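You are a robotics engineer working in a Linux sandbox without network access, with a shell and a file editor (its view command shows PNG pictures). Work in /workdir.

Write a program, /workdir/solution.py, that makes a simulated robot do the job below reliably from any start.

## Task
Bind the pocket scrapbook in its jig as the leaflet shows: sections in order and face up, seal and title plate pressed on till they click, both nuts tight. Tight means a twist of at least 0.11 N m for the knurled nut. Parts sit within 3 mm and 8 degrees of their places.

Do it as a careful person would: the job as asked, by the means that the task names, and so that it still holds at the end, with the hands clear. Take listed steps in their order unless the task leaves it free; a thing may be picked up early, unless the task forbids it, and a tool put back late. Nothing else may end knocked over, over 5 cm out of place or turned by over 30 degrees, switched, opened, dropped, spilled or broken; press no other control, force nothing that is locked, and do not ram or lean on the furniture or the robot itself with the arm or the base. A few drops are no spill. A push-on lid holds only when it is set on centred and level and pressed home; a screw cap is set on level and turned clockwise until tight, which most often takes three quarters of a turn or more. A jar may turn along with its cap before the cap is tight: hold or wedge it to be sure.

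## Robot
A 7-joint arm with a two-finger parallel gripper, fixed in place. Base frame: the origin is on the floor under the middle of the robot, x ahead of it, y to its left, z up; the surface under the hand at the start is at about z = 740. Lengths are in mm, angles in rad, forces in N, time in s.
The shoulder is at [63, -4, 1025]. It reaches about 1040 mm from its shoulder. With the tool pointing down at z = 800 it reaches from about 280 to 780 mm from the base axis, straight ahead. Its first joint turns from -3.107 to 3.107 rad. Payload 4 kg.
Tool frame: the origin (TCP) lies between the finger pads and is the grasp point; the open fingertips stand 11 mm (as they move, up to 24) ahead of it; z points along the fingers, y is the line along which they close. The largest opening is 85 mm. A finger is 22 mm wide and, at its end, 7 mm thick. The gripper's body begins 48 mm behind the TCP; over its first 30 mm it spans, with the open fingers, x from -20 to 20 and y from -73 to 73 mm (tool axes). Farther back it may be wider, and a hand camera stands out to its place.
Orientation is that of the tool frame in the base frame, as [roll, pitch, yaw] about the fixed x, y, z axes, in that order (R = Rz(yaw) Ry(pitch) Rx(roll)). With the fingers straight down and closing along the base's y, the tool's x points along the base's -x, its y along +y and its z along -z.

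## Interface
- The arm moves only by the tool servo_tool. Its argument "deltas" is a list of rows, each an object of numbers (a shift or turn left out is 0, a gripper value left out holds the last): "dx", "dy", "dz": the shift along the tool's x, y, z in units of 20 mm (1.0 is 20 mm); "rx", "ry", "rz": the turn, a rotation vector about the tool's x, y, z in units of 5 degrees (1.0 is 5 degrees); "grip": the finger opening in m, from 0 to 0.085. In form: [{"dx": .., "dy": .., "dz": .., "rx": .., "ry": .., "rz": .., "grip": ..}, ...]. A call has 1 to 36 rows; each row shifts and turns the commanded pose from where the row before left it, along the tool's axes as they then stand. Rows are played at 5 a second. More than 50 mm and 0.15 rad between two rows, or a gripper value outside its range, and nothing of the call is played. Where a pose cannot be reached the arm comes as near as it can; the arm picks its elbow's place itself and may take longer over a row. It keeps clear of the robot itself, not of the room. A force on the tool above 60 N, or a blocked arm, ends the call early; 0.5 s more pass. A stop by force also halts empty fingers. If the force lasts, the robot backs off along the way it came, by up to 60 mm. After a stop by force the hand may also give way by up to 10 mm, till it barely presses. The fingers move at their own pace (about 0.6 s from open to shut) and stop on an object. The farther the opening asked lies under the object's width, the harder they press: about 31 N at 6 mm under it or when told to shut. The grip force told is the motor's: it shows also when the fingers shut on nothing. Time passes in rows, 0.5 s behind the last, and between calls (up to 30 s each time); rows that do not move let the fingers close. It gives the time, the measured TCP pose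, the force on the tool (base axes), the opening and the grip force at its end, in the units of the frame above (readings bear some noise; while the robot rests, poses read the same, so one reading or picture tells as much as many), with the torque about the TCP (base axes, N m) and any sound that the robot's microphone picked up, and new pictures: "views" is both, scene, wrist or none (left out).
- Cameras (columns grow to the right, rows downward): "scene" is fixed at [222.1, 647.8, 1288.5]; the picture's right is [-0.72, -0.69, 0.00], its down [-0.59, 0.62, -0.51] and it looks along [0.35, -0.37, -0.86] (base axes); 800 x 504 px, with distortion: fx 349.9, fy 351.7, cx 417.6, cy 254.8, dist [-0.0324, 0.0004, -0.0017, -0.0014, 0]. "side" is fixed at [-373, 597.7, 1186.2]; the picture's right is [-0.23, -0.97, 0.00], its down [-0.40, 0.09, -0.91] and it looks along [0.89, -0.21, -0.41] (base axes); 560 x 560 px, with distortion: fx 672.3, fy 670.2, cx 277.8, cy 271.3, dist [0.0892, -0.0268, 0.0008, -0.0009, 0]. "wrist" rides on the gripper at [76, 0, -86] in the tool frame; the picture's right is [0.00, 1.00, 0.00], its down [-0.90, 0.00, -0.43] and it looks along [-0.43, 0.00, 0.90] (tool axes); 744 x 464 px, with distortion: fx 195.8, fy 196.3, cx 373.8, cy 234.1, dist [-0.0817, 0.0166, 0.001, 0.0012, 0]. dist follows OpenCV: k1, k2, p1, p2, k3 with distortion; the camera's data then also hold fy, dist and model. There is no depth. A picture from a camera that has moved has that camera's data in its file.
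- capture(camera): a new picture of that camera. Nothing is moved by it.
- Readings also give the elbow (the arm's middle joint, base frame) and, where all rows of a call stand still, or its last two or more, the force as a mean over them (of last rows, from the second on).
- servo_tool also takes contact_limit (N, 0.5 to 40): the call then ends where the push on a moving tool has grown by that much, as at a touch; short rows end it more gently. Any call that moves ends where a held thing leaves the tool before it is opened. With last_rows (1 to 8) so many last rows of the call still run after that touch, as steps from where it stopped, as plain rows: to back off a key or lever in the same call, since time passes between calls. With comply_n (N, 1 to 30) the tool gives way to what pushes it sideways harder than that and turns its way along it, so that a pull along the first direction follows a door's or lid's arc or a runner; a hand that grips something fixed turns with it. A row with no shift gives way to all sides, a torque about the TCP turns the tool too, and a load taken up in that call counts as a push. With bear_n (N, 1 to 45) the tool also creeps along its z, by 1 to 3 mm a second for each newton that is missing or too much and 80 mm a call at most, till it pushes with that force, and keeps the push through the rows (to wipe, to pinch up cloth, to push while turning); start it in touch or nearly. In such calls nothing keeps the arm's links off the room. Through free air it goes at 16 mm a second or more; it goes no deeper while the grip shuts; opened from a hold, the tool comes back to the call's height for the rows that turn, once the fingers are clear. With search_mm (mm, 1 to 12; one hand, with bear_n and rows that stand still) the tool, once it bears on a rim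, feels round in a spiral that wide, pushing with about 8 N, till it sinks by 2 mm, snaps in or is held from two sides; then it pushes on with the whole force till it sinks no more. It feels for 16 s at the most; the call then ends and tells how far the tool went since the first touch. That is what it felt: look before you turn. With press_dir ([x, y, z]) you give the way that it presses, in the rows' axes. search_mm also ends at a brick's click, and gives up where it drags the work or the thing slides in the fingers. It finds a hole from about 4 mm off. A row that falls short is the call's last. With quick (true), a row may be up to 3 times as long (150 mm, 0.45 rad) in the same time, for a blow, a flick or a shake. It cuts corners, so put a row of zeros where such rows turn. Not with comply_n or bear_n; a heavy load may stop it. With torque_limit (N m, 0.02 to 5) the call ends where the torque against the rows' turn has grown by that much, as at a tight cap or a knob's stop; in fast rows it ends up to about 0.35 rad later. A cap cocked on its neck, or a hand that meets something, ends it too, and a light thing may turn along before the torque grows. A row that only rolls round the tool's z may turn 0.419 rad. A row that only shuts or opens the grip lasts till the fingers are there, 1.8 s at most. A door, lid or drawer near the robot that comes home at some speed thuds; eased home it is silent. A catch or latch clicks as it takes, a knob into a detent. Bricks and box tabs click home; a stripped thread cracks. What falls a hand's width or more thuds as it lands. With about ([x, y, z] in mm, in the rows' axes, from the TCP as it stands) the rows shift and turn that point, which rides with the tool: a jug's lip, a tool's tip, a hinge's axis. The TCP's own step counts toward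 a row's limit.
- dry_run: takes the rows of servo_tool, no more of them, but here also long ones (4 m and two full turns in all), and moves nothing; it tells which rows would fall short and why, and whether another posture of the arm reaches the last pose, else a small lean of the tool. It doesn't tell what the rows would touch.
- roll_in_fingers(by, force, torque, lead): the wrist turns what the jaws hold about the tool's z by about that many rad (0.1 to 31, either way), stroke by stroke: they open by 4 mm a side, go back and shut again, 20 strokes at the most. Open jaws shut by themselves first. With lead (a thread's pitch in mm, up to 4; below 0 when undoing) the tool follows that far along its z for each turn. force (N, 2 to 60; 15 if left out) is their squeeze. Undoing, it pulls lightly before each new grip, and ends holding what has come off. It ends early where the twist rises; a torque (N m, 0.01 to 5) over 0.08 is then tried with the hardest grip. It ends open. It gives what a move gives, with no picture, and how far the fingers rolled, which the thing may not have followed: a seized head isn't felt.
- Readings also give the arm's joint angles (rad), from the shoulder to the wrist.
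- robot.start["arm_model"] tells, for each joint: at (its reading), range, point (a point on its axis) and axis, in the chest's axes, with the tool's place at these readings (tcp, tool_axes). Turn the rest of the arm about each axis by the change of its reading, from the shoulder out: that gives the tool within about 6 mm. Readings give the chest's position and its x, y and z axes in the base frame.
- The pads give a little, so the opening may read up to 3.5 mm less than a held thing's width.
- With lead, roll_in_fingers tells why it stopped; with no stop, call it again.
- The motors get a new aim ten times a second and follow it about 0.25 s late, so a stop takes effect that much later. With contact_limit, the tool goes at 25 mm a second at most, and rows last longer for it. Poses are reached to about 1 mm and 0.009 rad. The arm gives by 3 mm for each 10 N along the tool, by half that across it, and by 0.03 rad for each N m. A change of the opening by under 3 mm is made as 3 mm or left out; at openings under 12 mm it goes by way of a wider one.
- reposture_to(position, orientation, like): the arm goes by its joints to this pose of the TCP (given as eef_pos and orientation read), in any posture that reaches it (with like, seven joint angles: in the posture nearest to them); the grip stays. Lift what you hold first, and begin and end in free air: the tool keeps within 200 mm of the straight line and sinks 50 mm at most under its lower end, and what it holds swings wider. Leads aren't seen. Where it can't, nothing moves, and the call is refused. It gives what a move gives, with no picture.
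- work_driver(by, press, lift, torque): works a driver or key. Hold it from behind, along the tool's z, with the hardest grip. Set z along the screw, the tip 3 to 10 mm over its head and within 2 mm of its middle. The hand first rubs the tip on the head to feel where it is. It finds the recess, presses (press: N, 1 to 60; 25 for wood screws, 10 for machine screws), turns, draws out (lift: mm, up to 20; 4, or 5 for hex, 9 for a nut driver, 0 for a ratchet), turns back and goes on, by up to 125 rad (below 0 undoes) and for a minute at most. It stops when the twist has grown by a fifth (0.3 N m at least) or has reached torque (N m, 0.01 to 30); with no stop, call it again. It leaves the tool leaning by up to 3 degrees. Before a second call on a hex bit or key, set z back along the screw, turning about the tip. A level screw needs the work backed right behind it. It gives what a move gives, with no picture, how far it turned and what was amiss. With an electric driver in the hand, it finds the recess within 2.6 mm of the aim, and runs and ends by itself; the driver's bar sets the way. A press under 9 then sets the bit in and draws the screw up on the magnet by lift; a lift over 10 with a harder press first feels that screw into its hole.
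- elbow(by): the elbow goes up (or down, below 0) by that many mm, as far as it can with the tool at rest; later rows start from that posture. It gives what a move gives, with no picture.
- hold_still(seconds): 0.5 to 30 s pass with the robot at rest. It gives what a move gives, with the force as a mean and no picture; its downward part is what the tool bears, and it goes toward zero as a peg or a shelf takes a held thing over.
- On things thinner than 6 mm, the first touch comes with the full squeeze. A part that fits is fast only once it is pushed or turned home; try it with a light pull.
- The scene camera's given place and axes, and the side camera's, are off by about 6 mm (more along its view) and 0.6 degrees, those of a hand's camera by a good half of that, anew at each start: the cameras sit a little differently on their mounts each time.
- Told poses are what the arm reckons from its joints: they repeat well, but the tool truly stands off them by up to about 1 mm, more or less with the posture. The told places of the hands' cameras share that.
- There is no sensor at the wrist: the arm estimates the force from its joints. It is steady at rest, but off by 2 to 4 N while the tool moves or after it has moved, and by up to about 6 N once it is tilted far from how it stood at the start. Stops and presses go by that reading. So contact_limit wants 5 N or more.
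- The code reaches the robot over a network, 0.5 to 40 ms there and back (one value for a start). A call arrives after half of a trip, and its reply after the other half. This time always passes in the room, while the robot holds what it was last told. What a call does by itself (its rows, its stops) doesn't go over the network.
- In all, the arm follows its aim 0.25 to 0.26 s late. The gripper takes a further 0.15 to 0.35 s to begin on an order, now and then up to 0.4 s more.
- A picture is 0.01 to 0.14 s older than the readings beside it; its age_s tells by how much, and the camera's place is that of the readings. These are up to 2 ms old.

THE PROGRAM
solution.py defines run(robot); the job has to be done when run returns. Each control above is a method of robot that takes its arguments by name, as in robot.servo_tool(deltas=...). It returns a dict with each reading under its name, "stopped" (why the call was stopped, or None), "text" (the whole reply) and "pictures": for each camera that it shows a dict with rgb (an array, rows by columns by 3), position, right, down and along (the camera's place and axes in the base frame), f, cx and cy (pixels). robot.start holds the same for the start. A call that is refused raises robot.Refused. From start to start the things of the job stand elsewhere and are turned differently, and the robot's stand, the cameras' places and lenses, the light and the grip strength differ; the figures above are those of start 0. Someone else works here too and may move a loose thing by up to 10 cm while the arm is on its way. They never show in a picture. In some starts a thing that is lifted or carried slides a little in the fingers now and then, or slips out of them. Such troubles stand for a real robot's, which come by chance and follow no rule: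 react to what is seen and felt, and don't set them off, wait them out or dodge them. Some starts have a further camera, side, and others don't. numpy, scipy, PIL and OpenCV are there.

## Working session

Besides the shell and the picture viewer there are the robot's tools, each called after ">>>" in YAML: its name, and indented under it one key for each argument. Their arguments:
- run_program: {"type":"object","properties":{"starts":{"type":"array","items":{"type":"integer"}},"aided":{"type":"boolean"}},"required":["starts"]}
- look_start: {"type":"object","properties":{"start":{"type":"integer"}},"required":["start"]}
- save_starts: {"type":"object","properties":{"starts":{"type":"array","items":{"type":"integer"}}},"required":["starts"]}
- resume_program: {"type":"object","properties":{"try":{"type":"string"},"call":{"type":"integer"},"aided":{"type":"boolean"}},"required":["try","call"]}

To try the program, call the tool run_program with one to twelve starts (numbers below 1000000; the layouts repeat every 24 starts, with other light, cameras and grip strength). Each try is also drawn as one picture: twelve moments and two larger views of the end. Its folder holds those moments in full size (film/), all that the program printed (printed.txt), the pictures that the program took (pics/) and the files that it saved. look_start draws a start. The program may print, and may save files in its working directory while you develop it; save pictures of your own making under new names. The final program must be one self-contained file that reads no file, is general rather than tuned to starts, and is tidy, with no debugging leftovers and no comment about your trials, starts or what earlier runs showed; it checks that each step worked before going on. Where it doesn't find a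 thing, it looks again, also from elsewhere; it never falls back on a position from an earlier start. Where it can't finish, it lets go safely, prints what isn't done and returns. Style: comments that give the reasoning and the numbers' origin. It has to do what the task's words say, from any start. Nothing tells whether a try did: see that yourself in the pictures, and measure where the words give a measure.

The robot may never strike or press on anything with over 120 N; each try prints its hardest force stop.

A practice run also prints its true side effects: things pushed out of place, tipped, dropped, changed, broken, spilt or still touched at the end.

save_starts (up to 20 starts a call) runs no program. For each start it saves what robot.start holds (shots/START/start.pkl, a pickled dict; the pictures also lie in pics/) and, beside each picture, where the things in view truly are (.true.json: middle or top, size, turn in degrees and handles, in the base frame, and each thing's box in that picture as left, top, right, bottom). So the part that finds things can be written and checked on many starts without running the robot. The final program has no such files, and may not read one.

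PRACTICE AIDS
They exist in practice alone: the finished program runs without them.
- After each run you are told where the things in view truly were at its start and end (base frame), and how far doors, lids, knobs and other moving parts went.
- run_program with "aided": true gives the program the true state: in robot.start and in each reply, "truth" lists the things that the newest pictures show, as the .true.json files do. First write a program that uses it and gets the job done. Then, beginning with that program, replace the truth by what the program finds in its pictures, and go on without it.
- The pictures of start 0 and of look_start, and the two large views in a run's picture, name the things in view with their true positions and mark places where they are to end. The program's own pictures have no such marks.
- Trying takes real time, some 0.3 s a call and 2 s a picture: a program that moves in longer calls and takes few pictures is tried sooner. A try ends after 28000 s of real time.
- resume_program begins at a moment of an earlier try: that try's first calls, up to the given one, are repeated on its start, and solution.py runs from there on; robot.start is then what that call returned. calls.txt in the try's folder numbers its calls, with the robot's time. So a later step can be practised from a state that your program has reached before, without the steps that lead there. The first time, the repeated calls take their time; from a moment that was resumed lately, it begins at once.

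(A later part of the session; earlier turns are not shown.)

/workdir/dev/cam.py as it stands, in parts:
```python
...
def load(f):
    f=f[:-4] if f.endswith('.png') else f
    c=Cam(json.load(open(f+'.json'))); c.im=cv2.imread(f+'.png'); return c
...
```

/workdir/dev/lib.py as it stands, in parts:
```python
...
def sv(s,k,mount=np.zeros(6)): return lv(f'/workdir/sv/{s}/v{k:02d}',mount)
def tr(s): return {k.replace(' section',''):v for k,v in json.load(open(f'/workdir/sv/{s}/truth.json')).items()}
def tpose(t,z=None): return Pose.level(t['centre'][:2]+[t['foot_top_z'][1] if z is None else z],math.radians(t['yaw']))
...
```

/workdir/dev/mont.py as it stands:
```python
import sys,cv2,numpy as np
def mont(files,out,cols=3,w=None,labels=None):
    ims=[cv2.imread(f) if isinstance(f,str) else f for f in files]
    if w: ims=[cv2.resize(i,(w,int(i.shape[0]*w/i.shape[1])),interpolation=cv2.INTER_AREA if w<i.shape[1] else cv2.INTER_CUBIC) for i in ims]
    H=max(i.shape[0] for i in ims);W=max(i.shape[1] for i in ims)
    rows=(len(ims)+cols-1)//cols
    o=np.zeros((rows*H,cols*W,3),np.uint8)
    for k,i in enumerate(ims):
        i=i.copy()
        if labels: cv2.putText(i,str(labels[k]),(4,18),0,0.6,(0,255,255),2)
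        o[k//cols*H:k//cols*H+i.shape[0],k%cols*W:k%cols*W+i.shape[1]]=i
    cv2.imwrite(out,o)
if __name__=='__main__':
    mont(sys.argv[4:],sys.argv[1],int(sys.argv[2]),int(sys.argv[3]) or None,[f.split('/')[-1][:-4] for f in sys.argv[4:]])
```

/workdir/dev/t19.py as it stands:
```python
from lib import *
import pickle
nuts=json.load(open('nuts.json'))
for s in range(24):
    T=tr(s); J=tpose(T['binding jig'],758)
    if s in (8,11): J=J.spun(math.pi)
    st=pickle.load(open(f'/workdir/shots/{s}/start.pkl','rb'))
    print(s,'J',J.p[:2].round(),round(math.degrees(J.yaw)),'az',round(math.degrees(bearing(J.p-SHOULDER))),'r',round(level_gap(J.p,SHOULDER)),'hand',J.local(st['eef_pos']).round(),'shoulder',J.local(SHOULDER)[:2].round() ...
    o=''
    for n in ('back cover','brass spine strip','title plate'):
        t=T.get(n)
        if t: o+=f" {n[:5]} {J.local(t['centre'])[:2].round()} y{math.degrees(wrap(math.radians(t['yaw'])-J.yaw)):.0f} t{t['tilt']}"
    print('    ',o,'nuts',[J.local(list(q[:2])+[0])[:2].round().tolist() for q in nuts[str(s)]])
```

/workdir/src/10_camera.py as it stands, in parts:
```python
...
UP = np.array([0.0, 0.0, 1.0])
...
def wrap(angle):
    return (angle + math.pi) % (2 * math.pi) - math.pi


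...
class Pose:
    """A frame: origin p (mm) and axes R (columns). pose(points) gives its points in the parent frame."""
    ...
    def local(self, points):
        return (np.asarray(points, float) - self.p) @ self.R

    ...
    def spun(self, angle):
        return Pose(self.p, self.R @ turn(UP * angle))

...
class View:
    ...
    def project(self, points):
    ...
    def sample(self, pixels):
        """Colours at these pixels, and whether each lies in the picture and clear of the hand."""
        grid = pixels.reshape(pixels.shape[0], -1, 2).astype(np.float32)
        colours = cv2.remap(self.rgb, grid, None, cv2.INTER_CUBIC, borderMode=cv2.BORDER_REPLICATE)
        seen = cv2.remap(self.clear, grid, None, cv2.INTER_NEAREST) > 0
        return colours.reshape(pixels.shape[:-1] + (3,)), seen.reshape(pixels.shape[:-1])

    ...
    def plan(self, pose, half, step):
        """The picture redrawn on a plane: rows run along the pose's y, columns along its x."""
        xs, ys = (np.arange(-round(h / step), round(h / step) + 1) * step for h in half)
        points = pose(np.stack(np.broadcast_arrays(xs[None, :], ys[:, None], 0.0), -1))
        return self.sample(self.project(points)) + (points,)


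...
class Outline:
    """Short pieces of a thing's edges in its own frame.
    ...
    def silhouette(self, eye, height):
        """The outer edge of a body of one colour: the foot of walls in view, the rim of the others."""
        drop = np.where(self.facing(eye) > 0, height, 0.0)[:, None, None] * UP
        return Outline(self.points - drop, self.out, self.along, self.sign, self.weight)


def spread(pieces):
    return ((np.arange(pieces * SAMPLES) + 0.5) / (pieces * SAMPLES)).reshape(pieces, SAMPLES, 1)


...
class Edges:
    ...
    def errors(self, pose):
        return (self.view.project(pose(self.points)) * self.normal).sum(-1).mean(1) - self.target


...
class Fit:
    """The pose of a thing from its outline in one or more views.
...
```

```bash
cd /workdir/dev; sed -i 's/nuts\[str(s)\]/nuts[s]/' t19.py; python t19.py; python mosaic.py
```

```text
0 J [425. 470.] 0 az 52 r 595 hand [ -56. -194.  226.] shoulder [-365. -470.] ['scene', 'wrist', 'side']
      back  [-156. -131.] y-3 t0 brass [-16. 128.] y82 t0 title [  18. -115.] y5 t0 nuts [[75.0, 123.0], [-149.0, 125.0]]
1 J [425. 470.] 0 az 52 r 595 hand [-144.  -32.  250.] shoulder [-365. -470.] ['scene', 'wrist', 'side']
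      back  [-126. -108.] y68 t7 brass [ -3. 126.] y87 t0 title [  44. -166.] y-10 t0 nuts [[-115.0, 149.0], [342.0, 137.0]]
2 J [425. 470.] 0 az 52 r 595 hand [-118. -128.  236.] shoulder [-365. -470.] ['scene', 'wrist', 'side']
      back  [-153. -136.] y172 t0 brass [-33. 121.] y102 t0 title [  34. -175.] y-13 t0 nuts [[-147.0, 149.0], [194.0, -208.0]]
3 J [ 385. -492.] -135 az -57 r 590 hand [ 162. -226.  298.] shoulder [-118. -578.] ['scene', 'wrist', 'side']
      back  [-378.  -23.] y-138 t12 brass [ -2. 118.] y100 t0 title [  -2. -175.] y-20 t0 nuts [[-370.0, 27.0], [-15.0, -100.0]]
4 J [ 470. -375.] -90 az -42 r 556 hand [-196.    7.  321.] shoulder [-375. -410.] ['scene', 'wrist', 'side']
      back  [-133. -101.] y-8 t0 brass [ 15. 164.] y81 t0 title [  65. -144.] y-9 t0 nuts [[-406.0, 115.0], [126.0, -185.0]]
5 J [387. 446.] 2 az 54 r 553 hand [  54. -377.  312.] shoulder [-342. -434.] ['scene', 'wrist', 'side']
      back  [  9. 165.] y-91 t14 brass [ 69. 171.] y86 t0 title [ -11. -163.] y-4 t0 nuts [[167.0, 128.0], [-156.0, 192.0]]
6 J [425. 470.] 0 az 52 r 595 hand [-151. -101.  318.] shoulder [-365. -470.] ['scene', 'wrist', 'side']
      back  [-164. -145.] y-17 t0 brass [ -5. 124.] y76 t0 title [  28. -162.] y14 t0 nuts [[289.0, 115.0], [-207.0, 173.0]]
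7 J [361. 525.] 6 az 60 r 605 hand [-141. -107.  269.] shoulder [-354. -491.] ['scene', 'wrist', 'side']
      back  [-402.   40.] y96 t2 brass [ 30. 128.] y88 t0 title [  43. -169.] y3 t0 nuts [[-246.0, 221.0], [399.0, -83.0]]
8 J [366. 510.] -1 az 59 r 595 hand [-158. -102.  298.] shoulder [-297. -515.] ['scene', 'wrist', 'side']
      back  [-176. -101.] y-4 t6 brass [ -3. 132.] y71 t0 title [  14. -142.] y9 t0 nuts [[-206.0, 126.0], [397.0, -100.0]]
9 J [225. 570.] 0 az 74 r 593 hand [-295. -200.  290.] shoulder [-165. -570.] ['scene', 'wrist', 'side']
      back  [-160.  -77.] y-178 t0 brass [ -5. 157.] y81 t0 title [  62. -140.] y-16 t0 nuts [[192.0, 140.0], [-70.0, 100.0]]
10 J [562. 244.] -45 az 26 r 558 hand [ 12. -81. 332.] shoulder [-182. -528.] ['scene', 'wrist', 'side']
      back  [-385.  -55.] y-169 t0 brass [ 26. 159.] y105 t0 title [  17. -133.] y8 t0 nuts [[-96.0, 178.0], [-185.0, 165.0]]
11 J [403. 487.] -2 az 55 r 596 hand [-277. -140.  324.] shoulder [-326. -499.] ['scene', 'wrist', 'side']
      back  [-115. -187.] y154 t0 brass [ 29. 131.] y88 t0 title [  44. -169.] y-12 t0 nuts [[-361.0, 29.0], [114.0, 126.0]]
12 J [491. 244.] -45 az 30 r 495 hand [-298.  -61.  231.] shoulder [-132. -477.] ['scene', 'wrist', 'side']
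      back  [-173. -146.] y-4 t0 brass [ 20. 146.] y117 t0 title [  68. -168.] y-14 t0 nuts [[-221.0, 157.0], [234.0, -178.0]]
13 J [633. 103.] -45 az 10 r 582 hand [-44. -84. 222.] shoulder [-332. -478.] ['scene', 'wrist', 'side']
      back  [-127. -178.] y-158 t0 brass [  4. 122.] y81 t0 title [  55. -165.] y9 t0 nuts [[-144.0, 138.0], [87.0, 137.0]]
14 J [ 385. -491.] -135 az -56 r 589 hand [ -51. -161.  280.] shoulder [-117. -577.] ['scene', 'wrist', 'side']
      back  [-378. -101.] y-32 t5 brass [-34. 119.] y104 t0 title [  44. -177.] y-9 t0 nuts [[177.0, 117.0], [-135.0, 87.0]]
15 J [275. 520.] 0 az 68 r 563 hand [ 212. -278.  302.] shoulder [-215. -520.] ['scene', 'wrist', 'side']
      back  [-124.  -97.] y3 t0 brass [  6. 137.] y99 t0 title [  29. -122.] y22 t0 nuts [[266.0, 142.0], [-187.0, 136.0]]
16 J [325. 470.] 0 az 61 r 540 hand [-36. -91. 228.] shoulder [-265. -470.] ['scene', 'wrist', 'side']
      back  [-164.  -81.] y19 t0 brass [-21. 119.] y88 t0 title [  -5. -147.] y-14 t0 nuts [[137.0, 130.0], [-256.0, 144.0]]
17 J [325. 520.] 0 az 63 r 584 hand [-116. -110.  275.] shoulder [-265. -520.] ['scene', 'wrist', 'side']
      back  [-384.  -66.] y5 t0 brass [ -2. 127.] y87 t0 title [  33. -158.] y-15 t0 nuts [[115.0, 111.0], [-171.0, 107.0]]
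18 J [491. 456.] -45 az 47 r 627 hand [-112. -230.  247.] shoulder [  18. -627.] ['scene', 'wrist', 'side']
      back  [-192.  -72.] y-6 t7 brass [ -2. 132.] y75 t0 title [  -3. -119.] y4 t0 nuts [[381.0, -142.0], [-195.0, -211.0]]
19 J [622. 158.] -31 az 16 r 584 hand [ -13. -233.  268.] shoulder [-400. -425.] ['scene', 'wrist', 'side']
      back  [-198.  -63.] y2 t0 brass [118. 145.] y78 t0 title [   4. -128.] y-4 t0 nuts [[193.0, 94.0], [-247.0, 193.0]]
20 J [375. 470.] 0 az 56 r 566 hand [  70. -353.  261.] shoulder [-315. -470.] ['scene', 'wrist', 'side']
      back  [-164. -141.] y150 t0 brass [ 55. 145.] y63 t0 title [  -4. -127.] y16 t0 nuts [[-62.0, 157.0], [209.0, 222.0]]
21 J [425. 470.] 0 az 52 r 595 hand [-371.  -13.  287.] shoulder [-365. -470.] ['scene', 'wrist', 'side']
      back  [-113.  -98.] y4 t0 brass [ 19. 151.] y61 t0 title [  51. -117.] y1 t0 nuts [[159.0, 133.0], [-105.0, 153.0]]
22 J [425. 470.] 0 az 52 r 595 hand [-232.  -53.  260.] shoulder [-365. -470.] ['scene', 'wrist', 'side']
      back  [-116. -108.] y3 t0 brass [ 36. 108.] y91 t0 title [  31. -130.] y-14 t0 nuts [[-249.0, 137.0], [139.0, 93.0]]
23 J [350. 527.] -45 az 61 r 602 hand [ 361. -225.  250.] shoulder [ 168. -578.] ['scene', 'wrist', 'side']
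      back  [-135. -155.] y99 t9 brass [-11. 131.] y79 t0 title [  62. -171.] y-4 t0 nuts [[226.0, 162.0], [-110.0, 134.0]]
```

View /workdir/view/a.png

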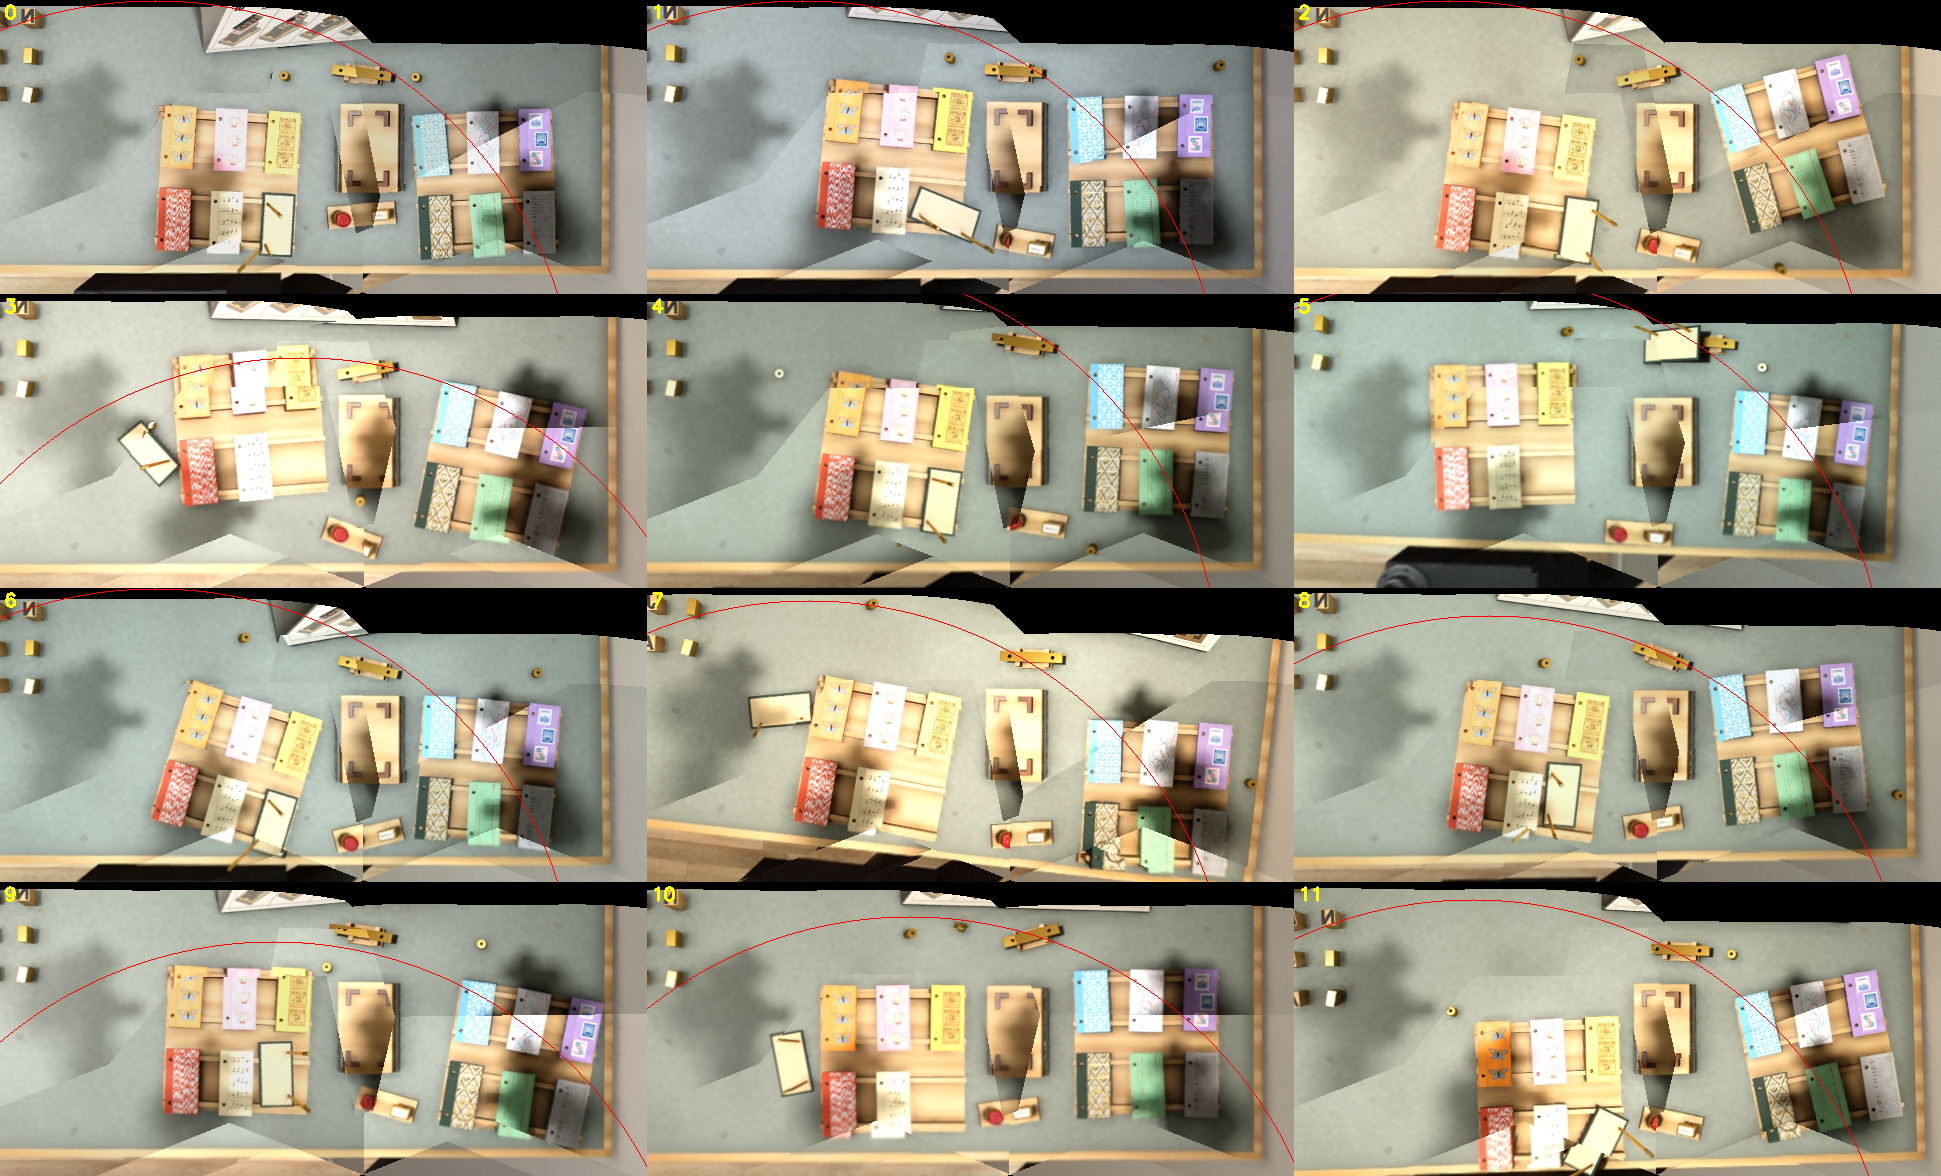

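```bash
cd /workdir; cat runs/016_start0/printed.txt | cut -c1-330 | head -50; ls runs/016_start0; cd dev; cat t18.py; python - <<'E'
from lib import *
print(sorted(set((n,tuple(t['foot_top_z'])) for s in range(24) for n,t in tr(s).items() if n!='back cover')))
print([tr(s)['back cover']['foot_top_z'] for s in range(24)])
E
```

```text
front [425.06 471.33 808.93] -0.0062095647690339215 0.7918472415395138
[322] grip: p [443.  356.1 775.5] aim-p [ 0.14 -0.04  0.05] F [ 0.7 -1.6  0.4] T [0.03, 0.12, -0.02] op 30.0 28.1 stop None 
[328] over: p [434.5 495.2 839.2] aim-p [ 0.13  0.04 -0.35] F [ 1.3 -0.9  1.4] T [0.05, 0.21, 0.0] op 30.0 28.7 stop None 
[329] touch: p [435.  495.5 833.5] aim-p [-0.33 -0.25 -0.09] F [ 1.2 -1.   3. ] T [-0.03, 0.28, -0.08] op 30.0 28.1 stop stopped in row 7: the force on the tool changed by as much as was asked; the commanded pose now lies on the row's line, as far along as the tool got | stopped in row 7: the force on the tool changed by as much
([435.0, 495.0, 812.0], 0.0, 0)
[331] bear 8: p [435.2 495.8 833. ] aim-p [0. 0. 0.] F [ 0.5 -2.   7.6] T [-0.05, 0.32, -0.08] op 30.0 28.1 stop None | mean force: [0.67, -1.82, 6.49]
([435.0, 495.0, 811.0], 0.0, 0)
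[333] bear 14: p [435.5 496.2 832.2] aim-p [0. 0. 0.] F [-0.7 -4.1 14. ] T [-0.12, 0.36, -0.04] op 30.0 28.3 stop None | mean force: [-0.38, -3.43, 12.24]
([435.0, 495.0, 810.0], 0.0, 0)
[334] bear 20: p [435.3 496.5 831.6] aim-p [0. 0. 0.] F [-1.2 -5.  20. ] T [-0.16, 0.43, -0.04] op 30.0 28.2 stop None | mean force: [-0.95, -4.65, 18.45]
([435.0, 495.0, 809.0], 0.0, 0)
[336] bear 28: p [435.6 496.8 831.1] aim-p [0. 0. 0.] F [-3.1 -7.9 28.6] T [-0.25, 0.56, 0.0] op 30.0 28.5 stop None | mean force: [-2.61, -7.15, 26.21]
([436.0, 496.0, 809.0], 0.0, 1)
[337] pull: p [435.4 496.4 833.3] aim-p [0.2 0.4 0. ] F [ 0.8 -2.   4.6] T [0.07, 0.23, -0.15] op 30.0 28.3 stop stopped in row 2: the force on the tool changed by as much as was asked; the commanded pose now lies on the row's line, as far along as the tool got | stopped in row 2: the force on the tool changed by as much as was 
([435.0, 495.0, 812.0], 0.0, 0)
[346] grip: p [380.4 349.7 775.9] aim-p [-0.1   0.18 -0.02] F [ 0.1 -2.3  0.3] T [0.25, 0.08, 0.08] op 28.0 26.7 stop None 
[352] grip: p [380.5 349.8 776.2] aim-p [-0.04  0.07 -0.13] F [-0.1 -2.3  0.1] T [0.26, 0.0, 0.04] op 27.7 25.9 stop None 
[357] over: p [434.4 447.1 839.5] aim-p [ 0.01  0.11 -0.13] F [ 0.3 -2.3 -0.5] T [0.26, 0.07, -0.01] op 27.7 25.8 stop None 
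[359] touch: p [435.4 447.6 834.2] aim-p [-0.99 -0.36 -0.01] F [ 0.6 -2.2  1.8] T [0.18, 0.16, -0.04] op 27.7 26.1 stop stopped in row 7: the force on the tool changed by as much as was asked; the commanded pose now lies on the row's line, as far along as the tool got | stopped in row 7: the force on the tool changed by as much 
([435.0, 447.0, 813.0], 1.0, 3)
[361] bear 8: p [435.3 447.5 833.1] aim-p [0. 0. 0.] F [ 0.5 -2.8  7.8] T [0.14, 0.28, 0.04] op 27.7 25.7 stop None | mean force: [0.45, -2.78, 6.14]
([435.0, 447.0, 812.0], 1.0, 3)
[362] bear 14: p [435.2 447.5 831.8] aim-p [0. 0. 0.] F [-0.7 -4.8 13. ] T [0.17, 0.43, -0.08] op 27.7 25.9 stop None | mean force: [-0.49, -4.37, 11.88] heard: snap
([435.0, 447.0, 810.0], 1.0, 2)
[364] bear 20: p [435.3 447.6 831.4] aim-p [0. 0. 0.] F [-1.8 -6.6 19.8] T [0.14, 0.59, -0.06] op 27.7 25.7 stop None | mean force: [-1.56, -6.3, 18.44]
([435.0, 447.0, 810.0], 1.0, 2)
[366] bear 28: p [435.5 447.9 830.9] aim-p [0. 0. 0.] F [-3.7 -9.3 28.8] T [0.07, 0.74, -0.02] op 27.7 25.0 stop None | mean force: [-3.22, -8.74, 26.61]
([435.0, 448.0, 809.0], 1.0, 2)
[367] pull: p [435.4 447.2 833. ] aim-p [ 0.1  0.7 -0.1] F [ 0.4 -3.5  4.3] T [0.15, 0.3, -0.05] op 27.7 25.8 stop stopped in row 2: the force on the tool changed by as much as was asked; the commanded pose now lies on the row's line, as far along as the tool got | stopped in row 2: the force on the tool changed by as much as wa
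([435.0, 447.0, 811.0], 1.0, 0)
calls.txt
film
film.png
pics
printed.txt
solution.py
v000_front.json
v000_front.png
v001_front.json
v001_front.png
v002_front.json
v002_front.png
v003_front.json
v003_front.png
v004_title.json
v004_title.png
v005_title.json
v005_title.png
v006_titleheld.json
v006_titleheld.png
v007_titleheld.json
v007_titleheld.png
v008_titleover.json
v008_titleover.png
v009_titledone.json
v009_titledone.png
v010_bee.json
v010_bee.png
v011_bee.json
v011_bee.png
v012_beeheld.json
v012_beeheld.png
v013_beeheld.json
v013_beeheld.png
v014_beeheld.json
v014_beeheld.png
v015_beeover.json
v015_beeover.png
v016_beedone.json
v016_beedone.png
from lib import *
M=json.load(open('mounts.json'))
def ov(v,pose,half,step,gain=1):
    im=(v.plan(pose,half,step)[0][::-1,:,::-1]*gain).clip(0,255).astype(np.uint8).copy();H,W=im.shape[:2]
    for x in range(-100,101,5):
        cv2.line(im,(int(W/2+x/step),0),(int(W/2+x/step),5 if x else 15),(255,255,0),1);cv2.line(im,(0,int(H/2+x/step)),(5 if x else 15,int(H/2+x/step)),(255,255,0),1)
    return im
ims=[]
for s in (0,3,4,8,13,18):
    v=sv(s,15,np.array(M[str(s)])); ims.append(ov(v,tpose(tr(s)['bee seal medallion'],757),(19,19),.155))
for s in (0,3,4,8,13,18):
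    v=sv(s,15,np.array(M[str(s)])); ims.append(ov(v,tpose(tr(s)['title plate'],756),(19,19),.155))
F=sorted(glob.glob('/workdir/runs/016_start0/v*.png')); V=[lv(f[:-4],None) for f in F]
for k,g in ((4,1),(10,1),(11,2),(12,2.5)): ims.append(ov(V[k],Pose.level([380.4,350,758],.087),(19,19),.155,g))
for k,g in ((4,1),(5,2)): ims.append(ov(V[k],Pose.level([443.4,356,757],.087),(19,19),.155,g))
mont(ims,'/workdir/view/a.png',6)
[('bee seal medallion', (751.0, 758.0)), ('binding jig', (740.0, 763.0)), ('blue patterned', (751.0, 755.0)), ('brass spine strip', (751.0, 754.0)), ('bus ticket', (751.0, 755.0)), ('dictionary', (751.0, 755.0)), ('front cover', (751.0, 755.0)), ('ledger', (751.0, 755.0)), ('marbled', (751.0, 755.0)), ('moth', (751.0, 755.0)), ('music', (751.0, 755.0)), ('postage', (751.0, 755.0)), ('road map', (751.0, 755.0)), ('shell', (751.0, 755.0)), ('title plate', (751.0, 756.0))]
[[751.0, 814.0], [744.0, 816.0], [751.0, 814.0], [740.0, 813.0], [751.0, 814.0], [740.0, 829.0], [751.0, 814.0], [740.0, 807.0], [744.0, 818.0], [751.0, 814.0], [740.0, 803.0], [751.0, 814.0], [751.0, 814.0], [751.0, 814.0], [740.0, 808.0], [751.0, 814.0], [751.0, 814.0], [740.0, 803.0], [744.0, 819.0], [751.0, 814.0], [751.0, 814.0], [751.0, 814.0], [751.0, 814.0], [743.0, 819.0]]
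```

```bash
cd /workdir/dev; python t18.py; python - <<'E'
from lib import *
M=json.load(open('mounts.json'))
P=[]
for s in range(24):
    v=sv(s,15,np.array(M[str(s)])); p=tpose(tr(s)['bee seal medallion'],758)
    a=np.radians(np.arange(0,360,15)); r=np.arange(8,17,.1)
    for it in range(3):
        pts=p(np.stack([np.cos(a)[:,None]*r,np.sin(a)[:,None]*r,0*a[:,None]*r],-1)); c,seen=v.sample(v.project(pts))
        red=np.log(c[...,0].clip(0)+8)-np.log(c[...,1].clip(0)+8); d=red[:,:-8]-red[:,8:]; rr=r[4:-4][d.argmax(1)]
        off=2*np.array([(rr*np.cos(a)).mean(),(rr*np.sin(a)).mean(),0]); p=Pose(p(off),p.R)
    P.append(rr); print(s,p.local(tpose(tr(s)['bee seal medallion'],758).p)[:2],p.local(v.camera.p).round(),seen.all(),end=' | ')
P=np.array(P); print(); print(np.median(P,0)); print(P.std(0))
E
```

```text
0 [-0.9  -2.31] [ 35.  41. 186.] True | 1 [-0.16  0.12] [ 27.  29. 176.] True | 2 [-1.    0.34] [ 25.  28. 181.] True | 3 [-1.29 -0.75] [ 23.  25. 173.] True | 4 [ 0.65 -0.26] [ 27.  29. 179.] True | 5 [-0.92 -0.43] [ 32.  35. 188.] True | 6 [-2.59 -0.45] [ 46.  46. 187.] True | 7 [-1.49 -1.28] [ 36.  38. 176.] True | 8 [-1.76 -1.5 ] [ 42.  40. 175.] True | 9 [0.12 0.67] [ 26.  26. 178.] True | 10 [ 0.75 -0.7 ] [ 38.  45. 177.] True | 11 [-0.18 -0.44] [ 25.  30. 179.] True | 12 [0.64 0.23] [ 28.  29. 184.] True | 13 [-1.07 -2.11] [ 41.  37. 173.] True | 14 [1.49 0.32] [ 28.  33. 178.] True | 15 [-0.15 -2.04] [ 52.  45. 173.] True | 16 [-0.42 -0.94] [ 24.  27. 180.] True | 17 [-0.75 -1.14] [ 20.  29. 179.] True | 18 [-1.83 -1.14] [ 33.  38. 183.] True | 19 [-1.48  0.64] [ 32.  35. 178.] True | 20 [-0.69 -1.66] [ 46.  43. 181.] True | 21 [-0.27 -1.56] [ 37.  40. 182.] True | 22 [-0.18 -1.49] [ 24.  35. 179.] True | 23 [ 0.94 -1.83] [ 35.  38. 183.] True | 
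[12.1  11.7  11.3  11.2  11.15 11.2  11.1  11.35 12.   12.4  12.2  11.2  11.15 11.1  11.2  11.3  11.3  11.5  11.5  11.8  11.15 11.2  11.5  12.  ]
[0.49 0.3  0.44 0.23 0.41 0.22 0.22 0.28 0.24 0.24 0.46 0.4  0.4  0.83 0.7  0.38 0.28 0.46 0.64 0.54 0.47 0.57 0.6  0.63]
```

View /workdir/view/a.png

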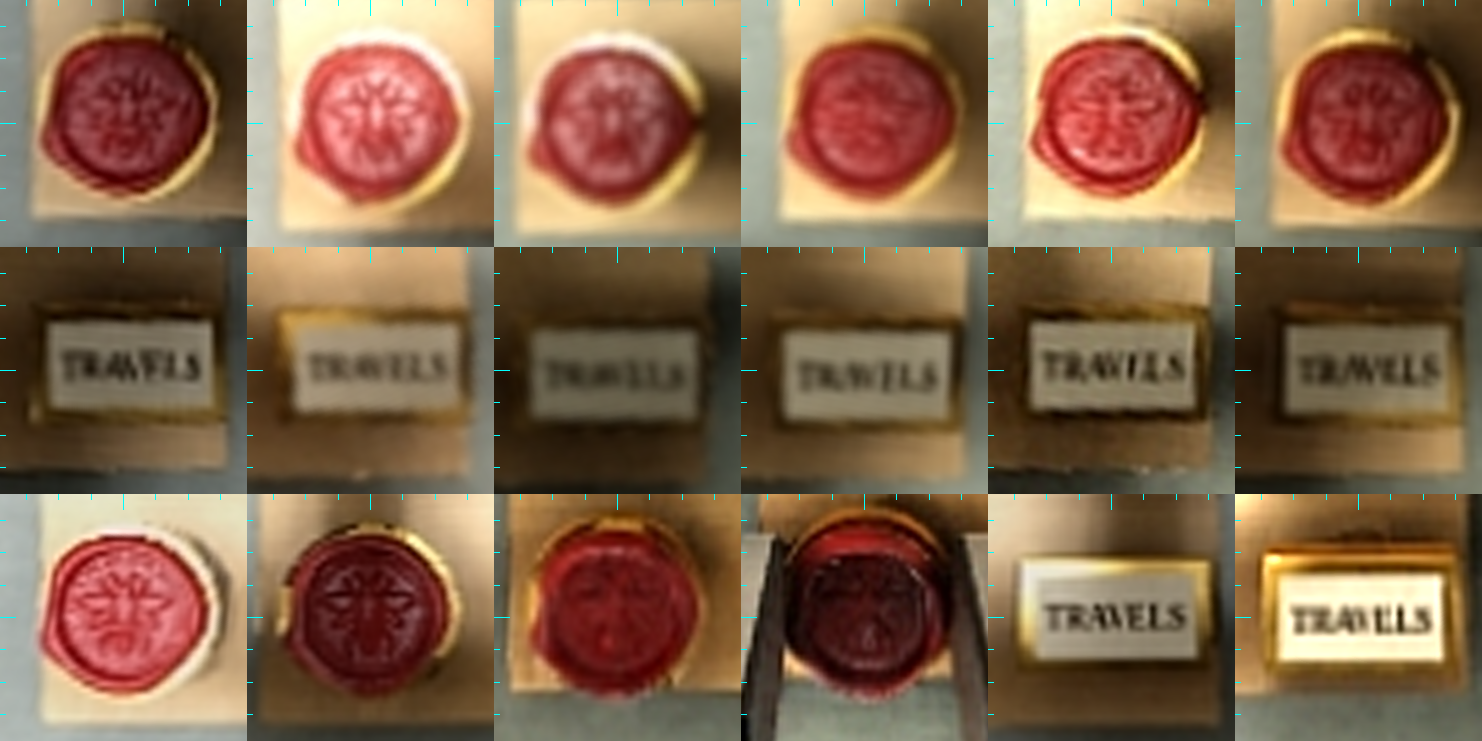

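```bash
cd /workdir/dev; cat > t20.py <<'E'
from lib import *
import copy
M=json.load(open('mounts.json'))
def wax(v):
    v=copy.copy(v); r,g=v.rgb[...,:1],v.rgb[...,1:2]; v.rgb=np.repeat(np.clip((g+2)/(r+2)-.35,0,.45)*400+20,3,-1).astype(np.float32); return v
a=np.radians(np.arange(0,360,15)); r=np.arange(8,17,.1); P=[];ims=[]
for s in range(24):
    v=wax(sv(s,15,np.array(M[str(s)]))); p=tpose(tr(s)['bee seal medallion'],758)
    for it in range(3):
        e=p.local(v.camera.p); z=np.where(np.cos(a)*e[0]+np.sin(a)*e[1]>12,-4,0)
        pts=p(np.stack([np.cos(a)[:,None]*r,np.sin(a)[:,None]*r,z[:,None]+0*r],-1)); c,seen=v.sample(v.project(pts))
        d=c[:,8:,0]-c[:,:-8,0]; rr=r[4:-4][d.argmax(1)]
        off=2*np.array([(rr*np.cos(a)).mean(),(rr*np.sin(a)).mean(),0]); p=Pose(p(off),p.R)
    P.append(rr); ims.append((v.plan(p,(17,17),.2)[0][::-1]).clip(0,255).astype(np.uint8))
    if s==0: A=[]
    o=sv(s,15,np.array(M[str(s)])).plan(p,(17,17),.2)[0][::-1,:,0]; o=np.log(o.clip(1)+8); A.append(o-cv2.GaussianBlur(o,(0,0),12))
P=np.array(P); print(np.median(P,0).round(1).tolist()); print(P.std(0))
m=np.median(A,0); ims=ims[:15]+[cv2.cvtColor((128+m*700).clip(0,255).astype(np.uint8),cv2.COLOR_GRAY2BGR)]
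mont(ims,'/workdir/view/a.png',8)
E
python t20.py
```

```text
[12.7, 12.1, 11.7, 11.6, 11.5, 11.6, 11.5, 11.7, 12.4, 12.7, 12.0, 11.3, 11.2, 12.9, 12.7, 11.6, 11.5, 11.8, 11.9, 11.8, 11.5, 11.4, 11.8, 12.5]
[0.52 0.61 0.49 0.52 0.66 0.24 0.25 0.31 0.22 0.29 0.36 0.28 0.33 0.29 0.36 0.38 0.51 0.42 0.45 0.29 0.31 0.41 0.51 0.52]
```

View /workdir/view/a.png

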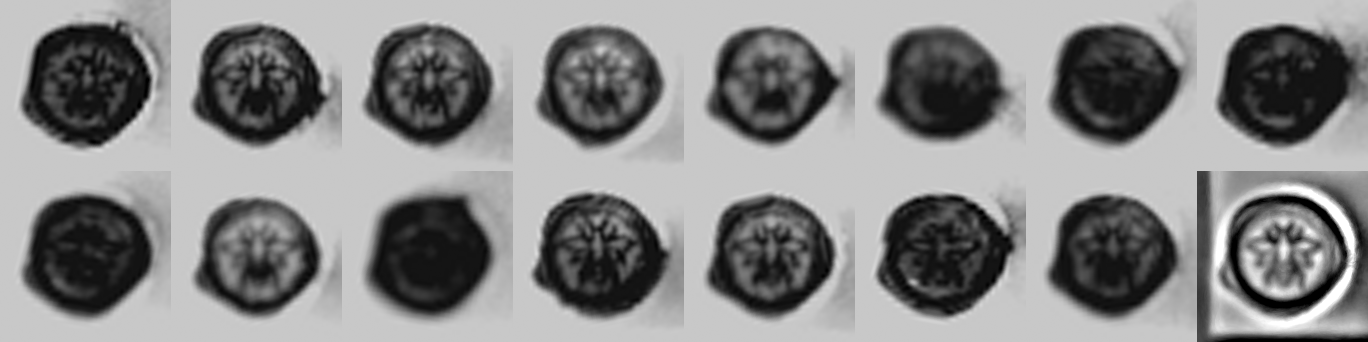

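```bash
cd /workdir/dev; cat > t21.py <<'E'
from lib import *
import copy
M=json.load(open('mounts.json'))
def wax(v):
    v=copy.copy(v); r,g=v.rgb[...,:1],v.rgb[...,1:2]; v.rgb=np.repeat(np.clip((g+2)/(r+2)-.35,0,.45)*400+20,3,-1).astype(np.float32); return v
RAD=np.array([12.7, 12.1, 11.7, 11.6, 11.5, 11.6, 11.5, 11.7, 12.4, 12.7, 12.0, 11.3, 11.2, 12.9, 12.7, 11.6, 11.5, 11.8, 11.9, 11.8, 11.5, 11.4, 11.8, 12.5])
an=spread(24)[...,0]*2*math.pi; rr=np.interp(an,np.arange(24)*math.pi/12,RAD,period=2*math.pi); out=np.stack([np.cos(an),np.sin(an),0*an],-1)
W=Outline(out*rr[...,None],out,np.cross(UP,out),1)
shape=lambda eye:W.silhouette(eye,4)
def axis(v,p):
    a=np.radians(np.arange(0,360,2)); r=np.arange(2,8.1,.5)
    c,seen=v.sample(v.project(p(np.stack([np.cos(a)[None]*r[:,None],np.sin(a)[None]*r[:,None],0*a[None]*r[:,None]],-1))))
    F=np.fft.rfft(np.log(c.mean(-1).clip(0)+8),axis=1); F[:,:3]=0
    sc=np.fft.irfft((F*F).sum(0),180); return sc/np.fft.irfft((abs(F)**2).sum(0),180)[0]
for s in range(24):
    v=sv(s,15,np.array(M[str(s)])); w=wax(v); p=tpose(tr(s)['bee seal medallion'],758)
    F=[Fit([w],shape,p.spun(a),(2,2,.3,.001,.001,.15),(3,2,1.5)) for a in np.radians(np.arange(0,360,20))]
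    def rms(f): e=f.edges[0]; return np.mean(np.minimum(abs(e.errors(f.pose)),1))
    f=min(F,key=rms); sc=axis(v,Pose(f.pose.p,p.R))
    print(s,'outline',round(math.degrees(wrap(f.pose.yaw-p.yaw))),round(f.support,2),'near',round(math.degrees(wrap(F[0].pose.yaw-p.yaw))),'axis',sc.argmax()-90,round(sc.max(),2),p.local(f.pose.p)[:2])
E
python t21.py
```

```text
0 outline 0 0.88 near 0 axis 0 0.32 [0.32 1.35]
1 outline 0 0.92 near 0 axis -1 0.5 [-0.62 -0.64]
2 outline 0 0.96 near 0 axis 0 0.59 [ 0.58 -1.05]
3 outline 0 0.94 near 0 axis 0 0.5 [0.82 0.23]
4 outline 0 0.82 near 0 axis -1 0.76 [-0.83 -0.54]
5 outline -160 0.68 near 0 axis 0 0.45 [0.76 0.42]
6 outline 0 0.94 near 0 axis -50 0.35 [ 1.78 -0.46]
7 outline 0 0.9 near 0 axis -87 0.33 [0.62 0.2 ]
8 outline 0 0.97 near 0 axis 54 0.35 [1.07 0.77]
9 outline 0 0.86 near 0 axis -90 0.22 [-0.62 -1.14]
10 outline 0 0.83 near 0 axis -1 0.4 [-1.01  0.24]
11 outline 0 0.74 near 0 axis -1 0.52 [-0.55 -0.32]
12 outline 0 0.97 near 0 axis 0 0.35 [-1.24 -0.84]
13 outline 0 0.86 near 0 axis 29 0.3 [0.51 0.94]
14 outline 0 0.96 near 0 axis -1 0.43 [-1.8  -1.06]
15 outline 0 0.92 near 0 axis 53 0.34 [-0.88  0.93]
16 outline 0 0.91 near 0 axis 0 0.47 [-0.    0.27]
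17 outline 0 0.88 near 0 axis 0 0.6 [0.11 0.57]
18 outline 0 0.86 near 0 axis -3 0.34 [ 0.96 -0.03]
19 outline 20 0.52 near 0 axis -25 0.44 [-0.35 -1.11]
20 outline 0 0.96 near 0 axis -1 0.26 [-0.19  0.85]
21 outline 0 0.96 near 0 axis -1 0.29 [-0.43  0.54]
22 outline 0 0.87 near 0 axis -90 0.42 [-0.73  0.79]
23 outline 0 0.98 near 0 axis -2 0.24 [-1.62  0.81]
```

```bash
cd /workdir/dev; python - <<'E'
from lib import *
M=json.load(open('mounts.json'))
for s in (0,3,4,11,20):
    J=tpose(tr(s)['binding jig'],740); J=J.spun(math.pi) if s in(8,11) else J
    o=[]
    for k in (1,2,3,4,5,6,7,8,9,10,11,14,15):
        v=sv(s,k,np.array(M[str(s)])); r=[]
        for q in ((-150,170,0),(-430,-100,0)):
            c,seen,_=v.plan(Pose(J(q)),(8,8),1); r.append(np.median(c[seen],0).round().astype(int).tolist() if seen.all() else None)
        o.append(r[0])
    print(s,o)
ims=[]
for s in (0,5,9,19):
    v=sv(s,14,np.array(M[str(s)])); ims.append(v.plan(tpose(tr(s)['brass spine strip'],754).spun(math.pi/2),(75,35),.33)[0][::-1,:,::-1].clip(0,255).astype(np.uint8))
    v=sv(s,1,np.array(M[str(s)])); ims.append(v.plan(tpose(tr(s)['brass spine strip'],754).spun(math.pi/2),(75,35),.33)[0][::-1,:,::-1].clip(0,255).astype(np.uint8))
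mont(ims,'/workdir/view/a.png',4)
E
```

```text
0 [[151, 159, 153], None, [115, 123, 118], [135, 142, 136], None, None, None, None, [146, 154, 148], None, None, [135, 143, 137], None]
3 [None, None, [199, 199, 182], None, None, None, None, None, [211, 211, 195], None, None, [203, 204, 188], None]
4 [None, None, [166, 177, 161], [175, 186, 169], None, None, None, None, [152, 161, 146], None, None, [163, 173, 157], None]
11 [None, None, [206, 210, 187], [182, 185, 165], None, None, None, None, [184, 187, 166], None, None, [194, 198, 176], None]
20 [None, None, [190, 185, 162], [190, 185, 163], None, None, None, None, [185, 180, 158], None, None, [191, 186, 164], None]
```

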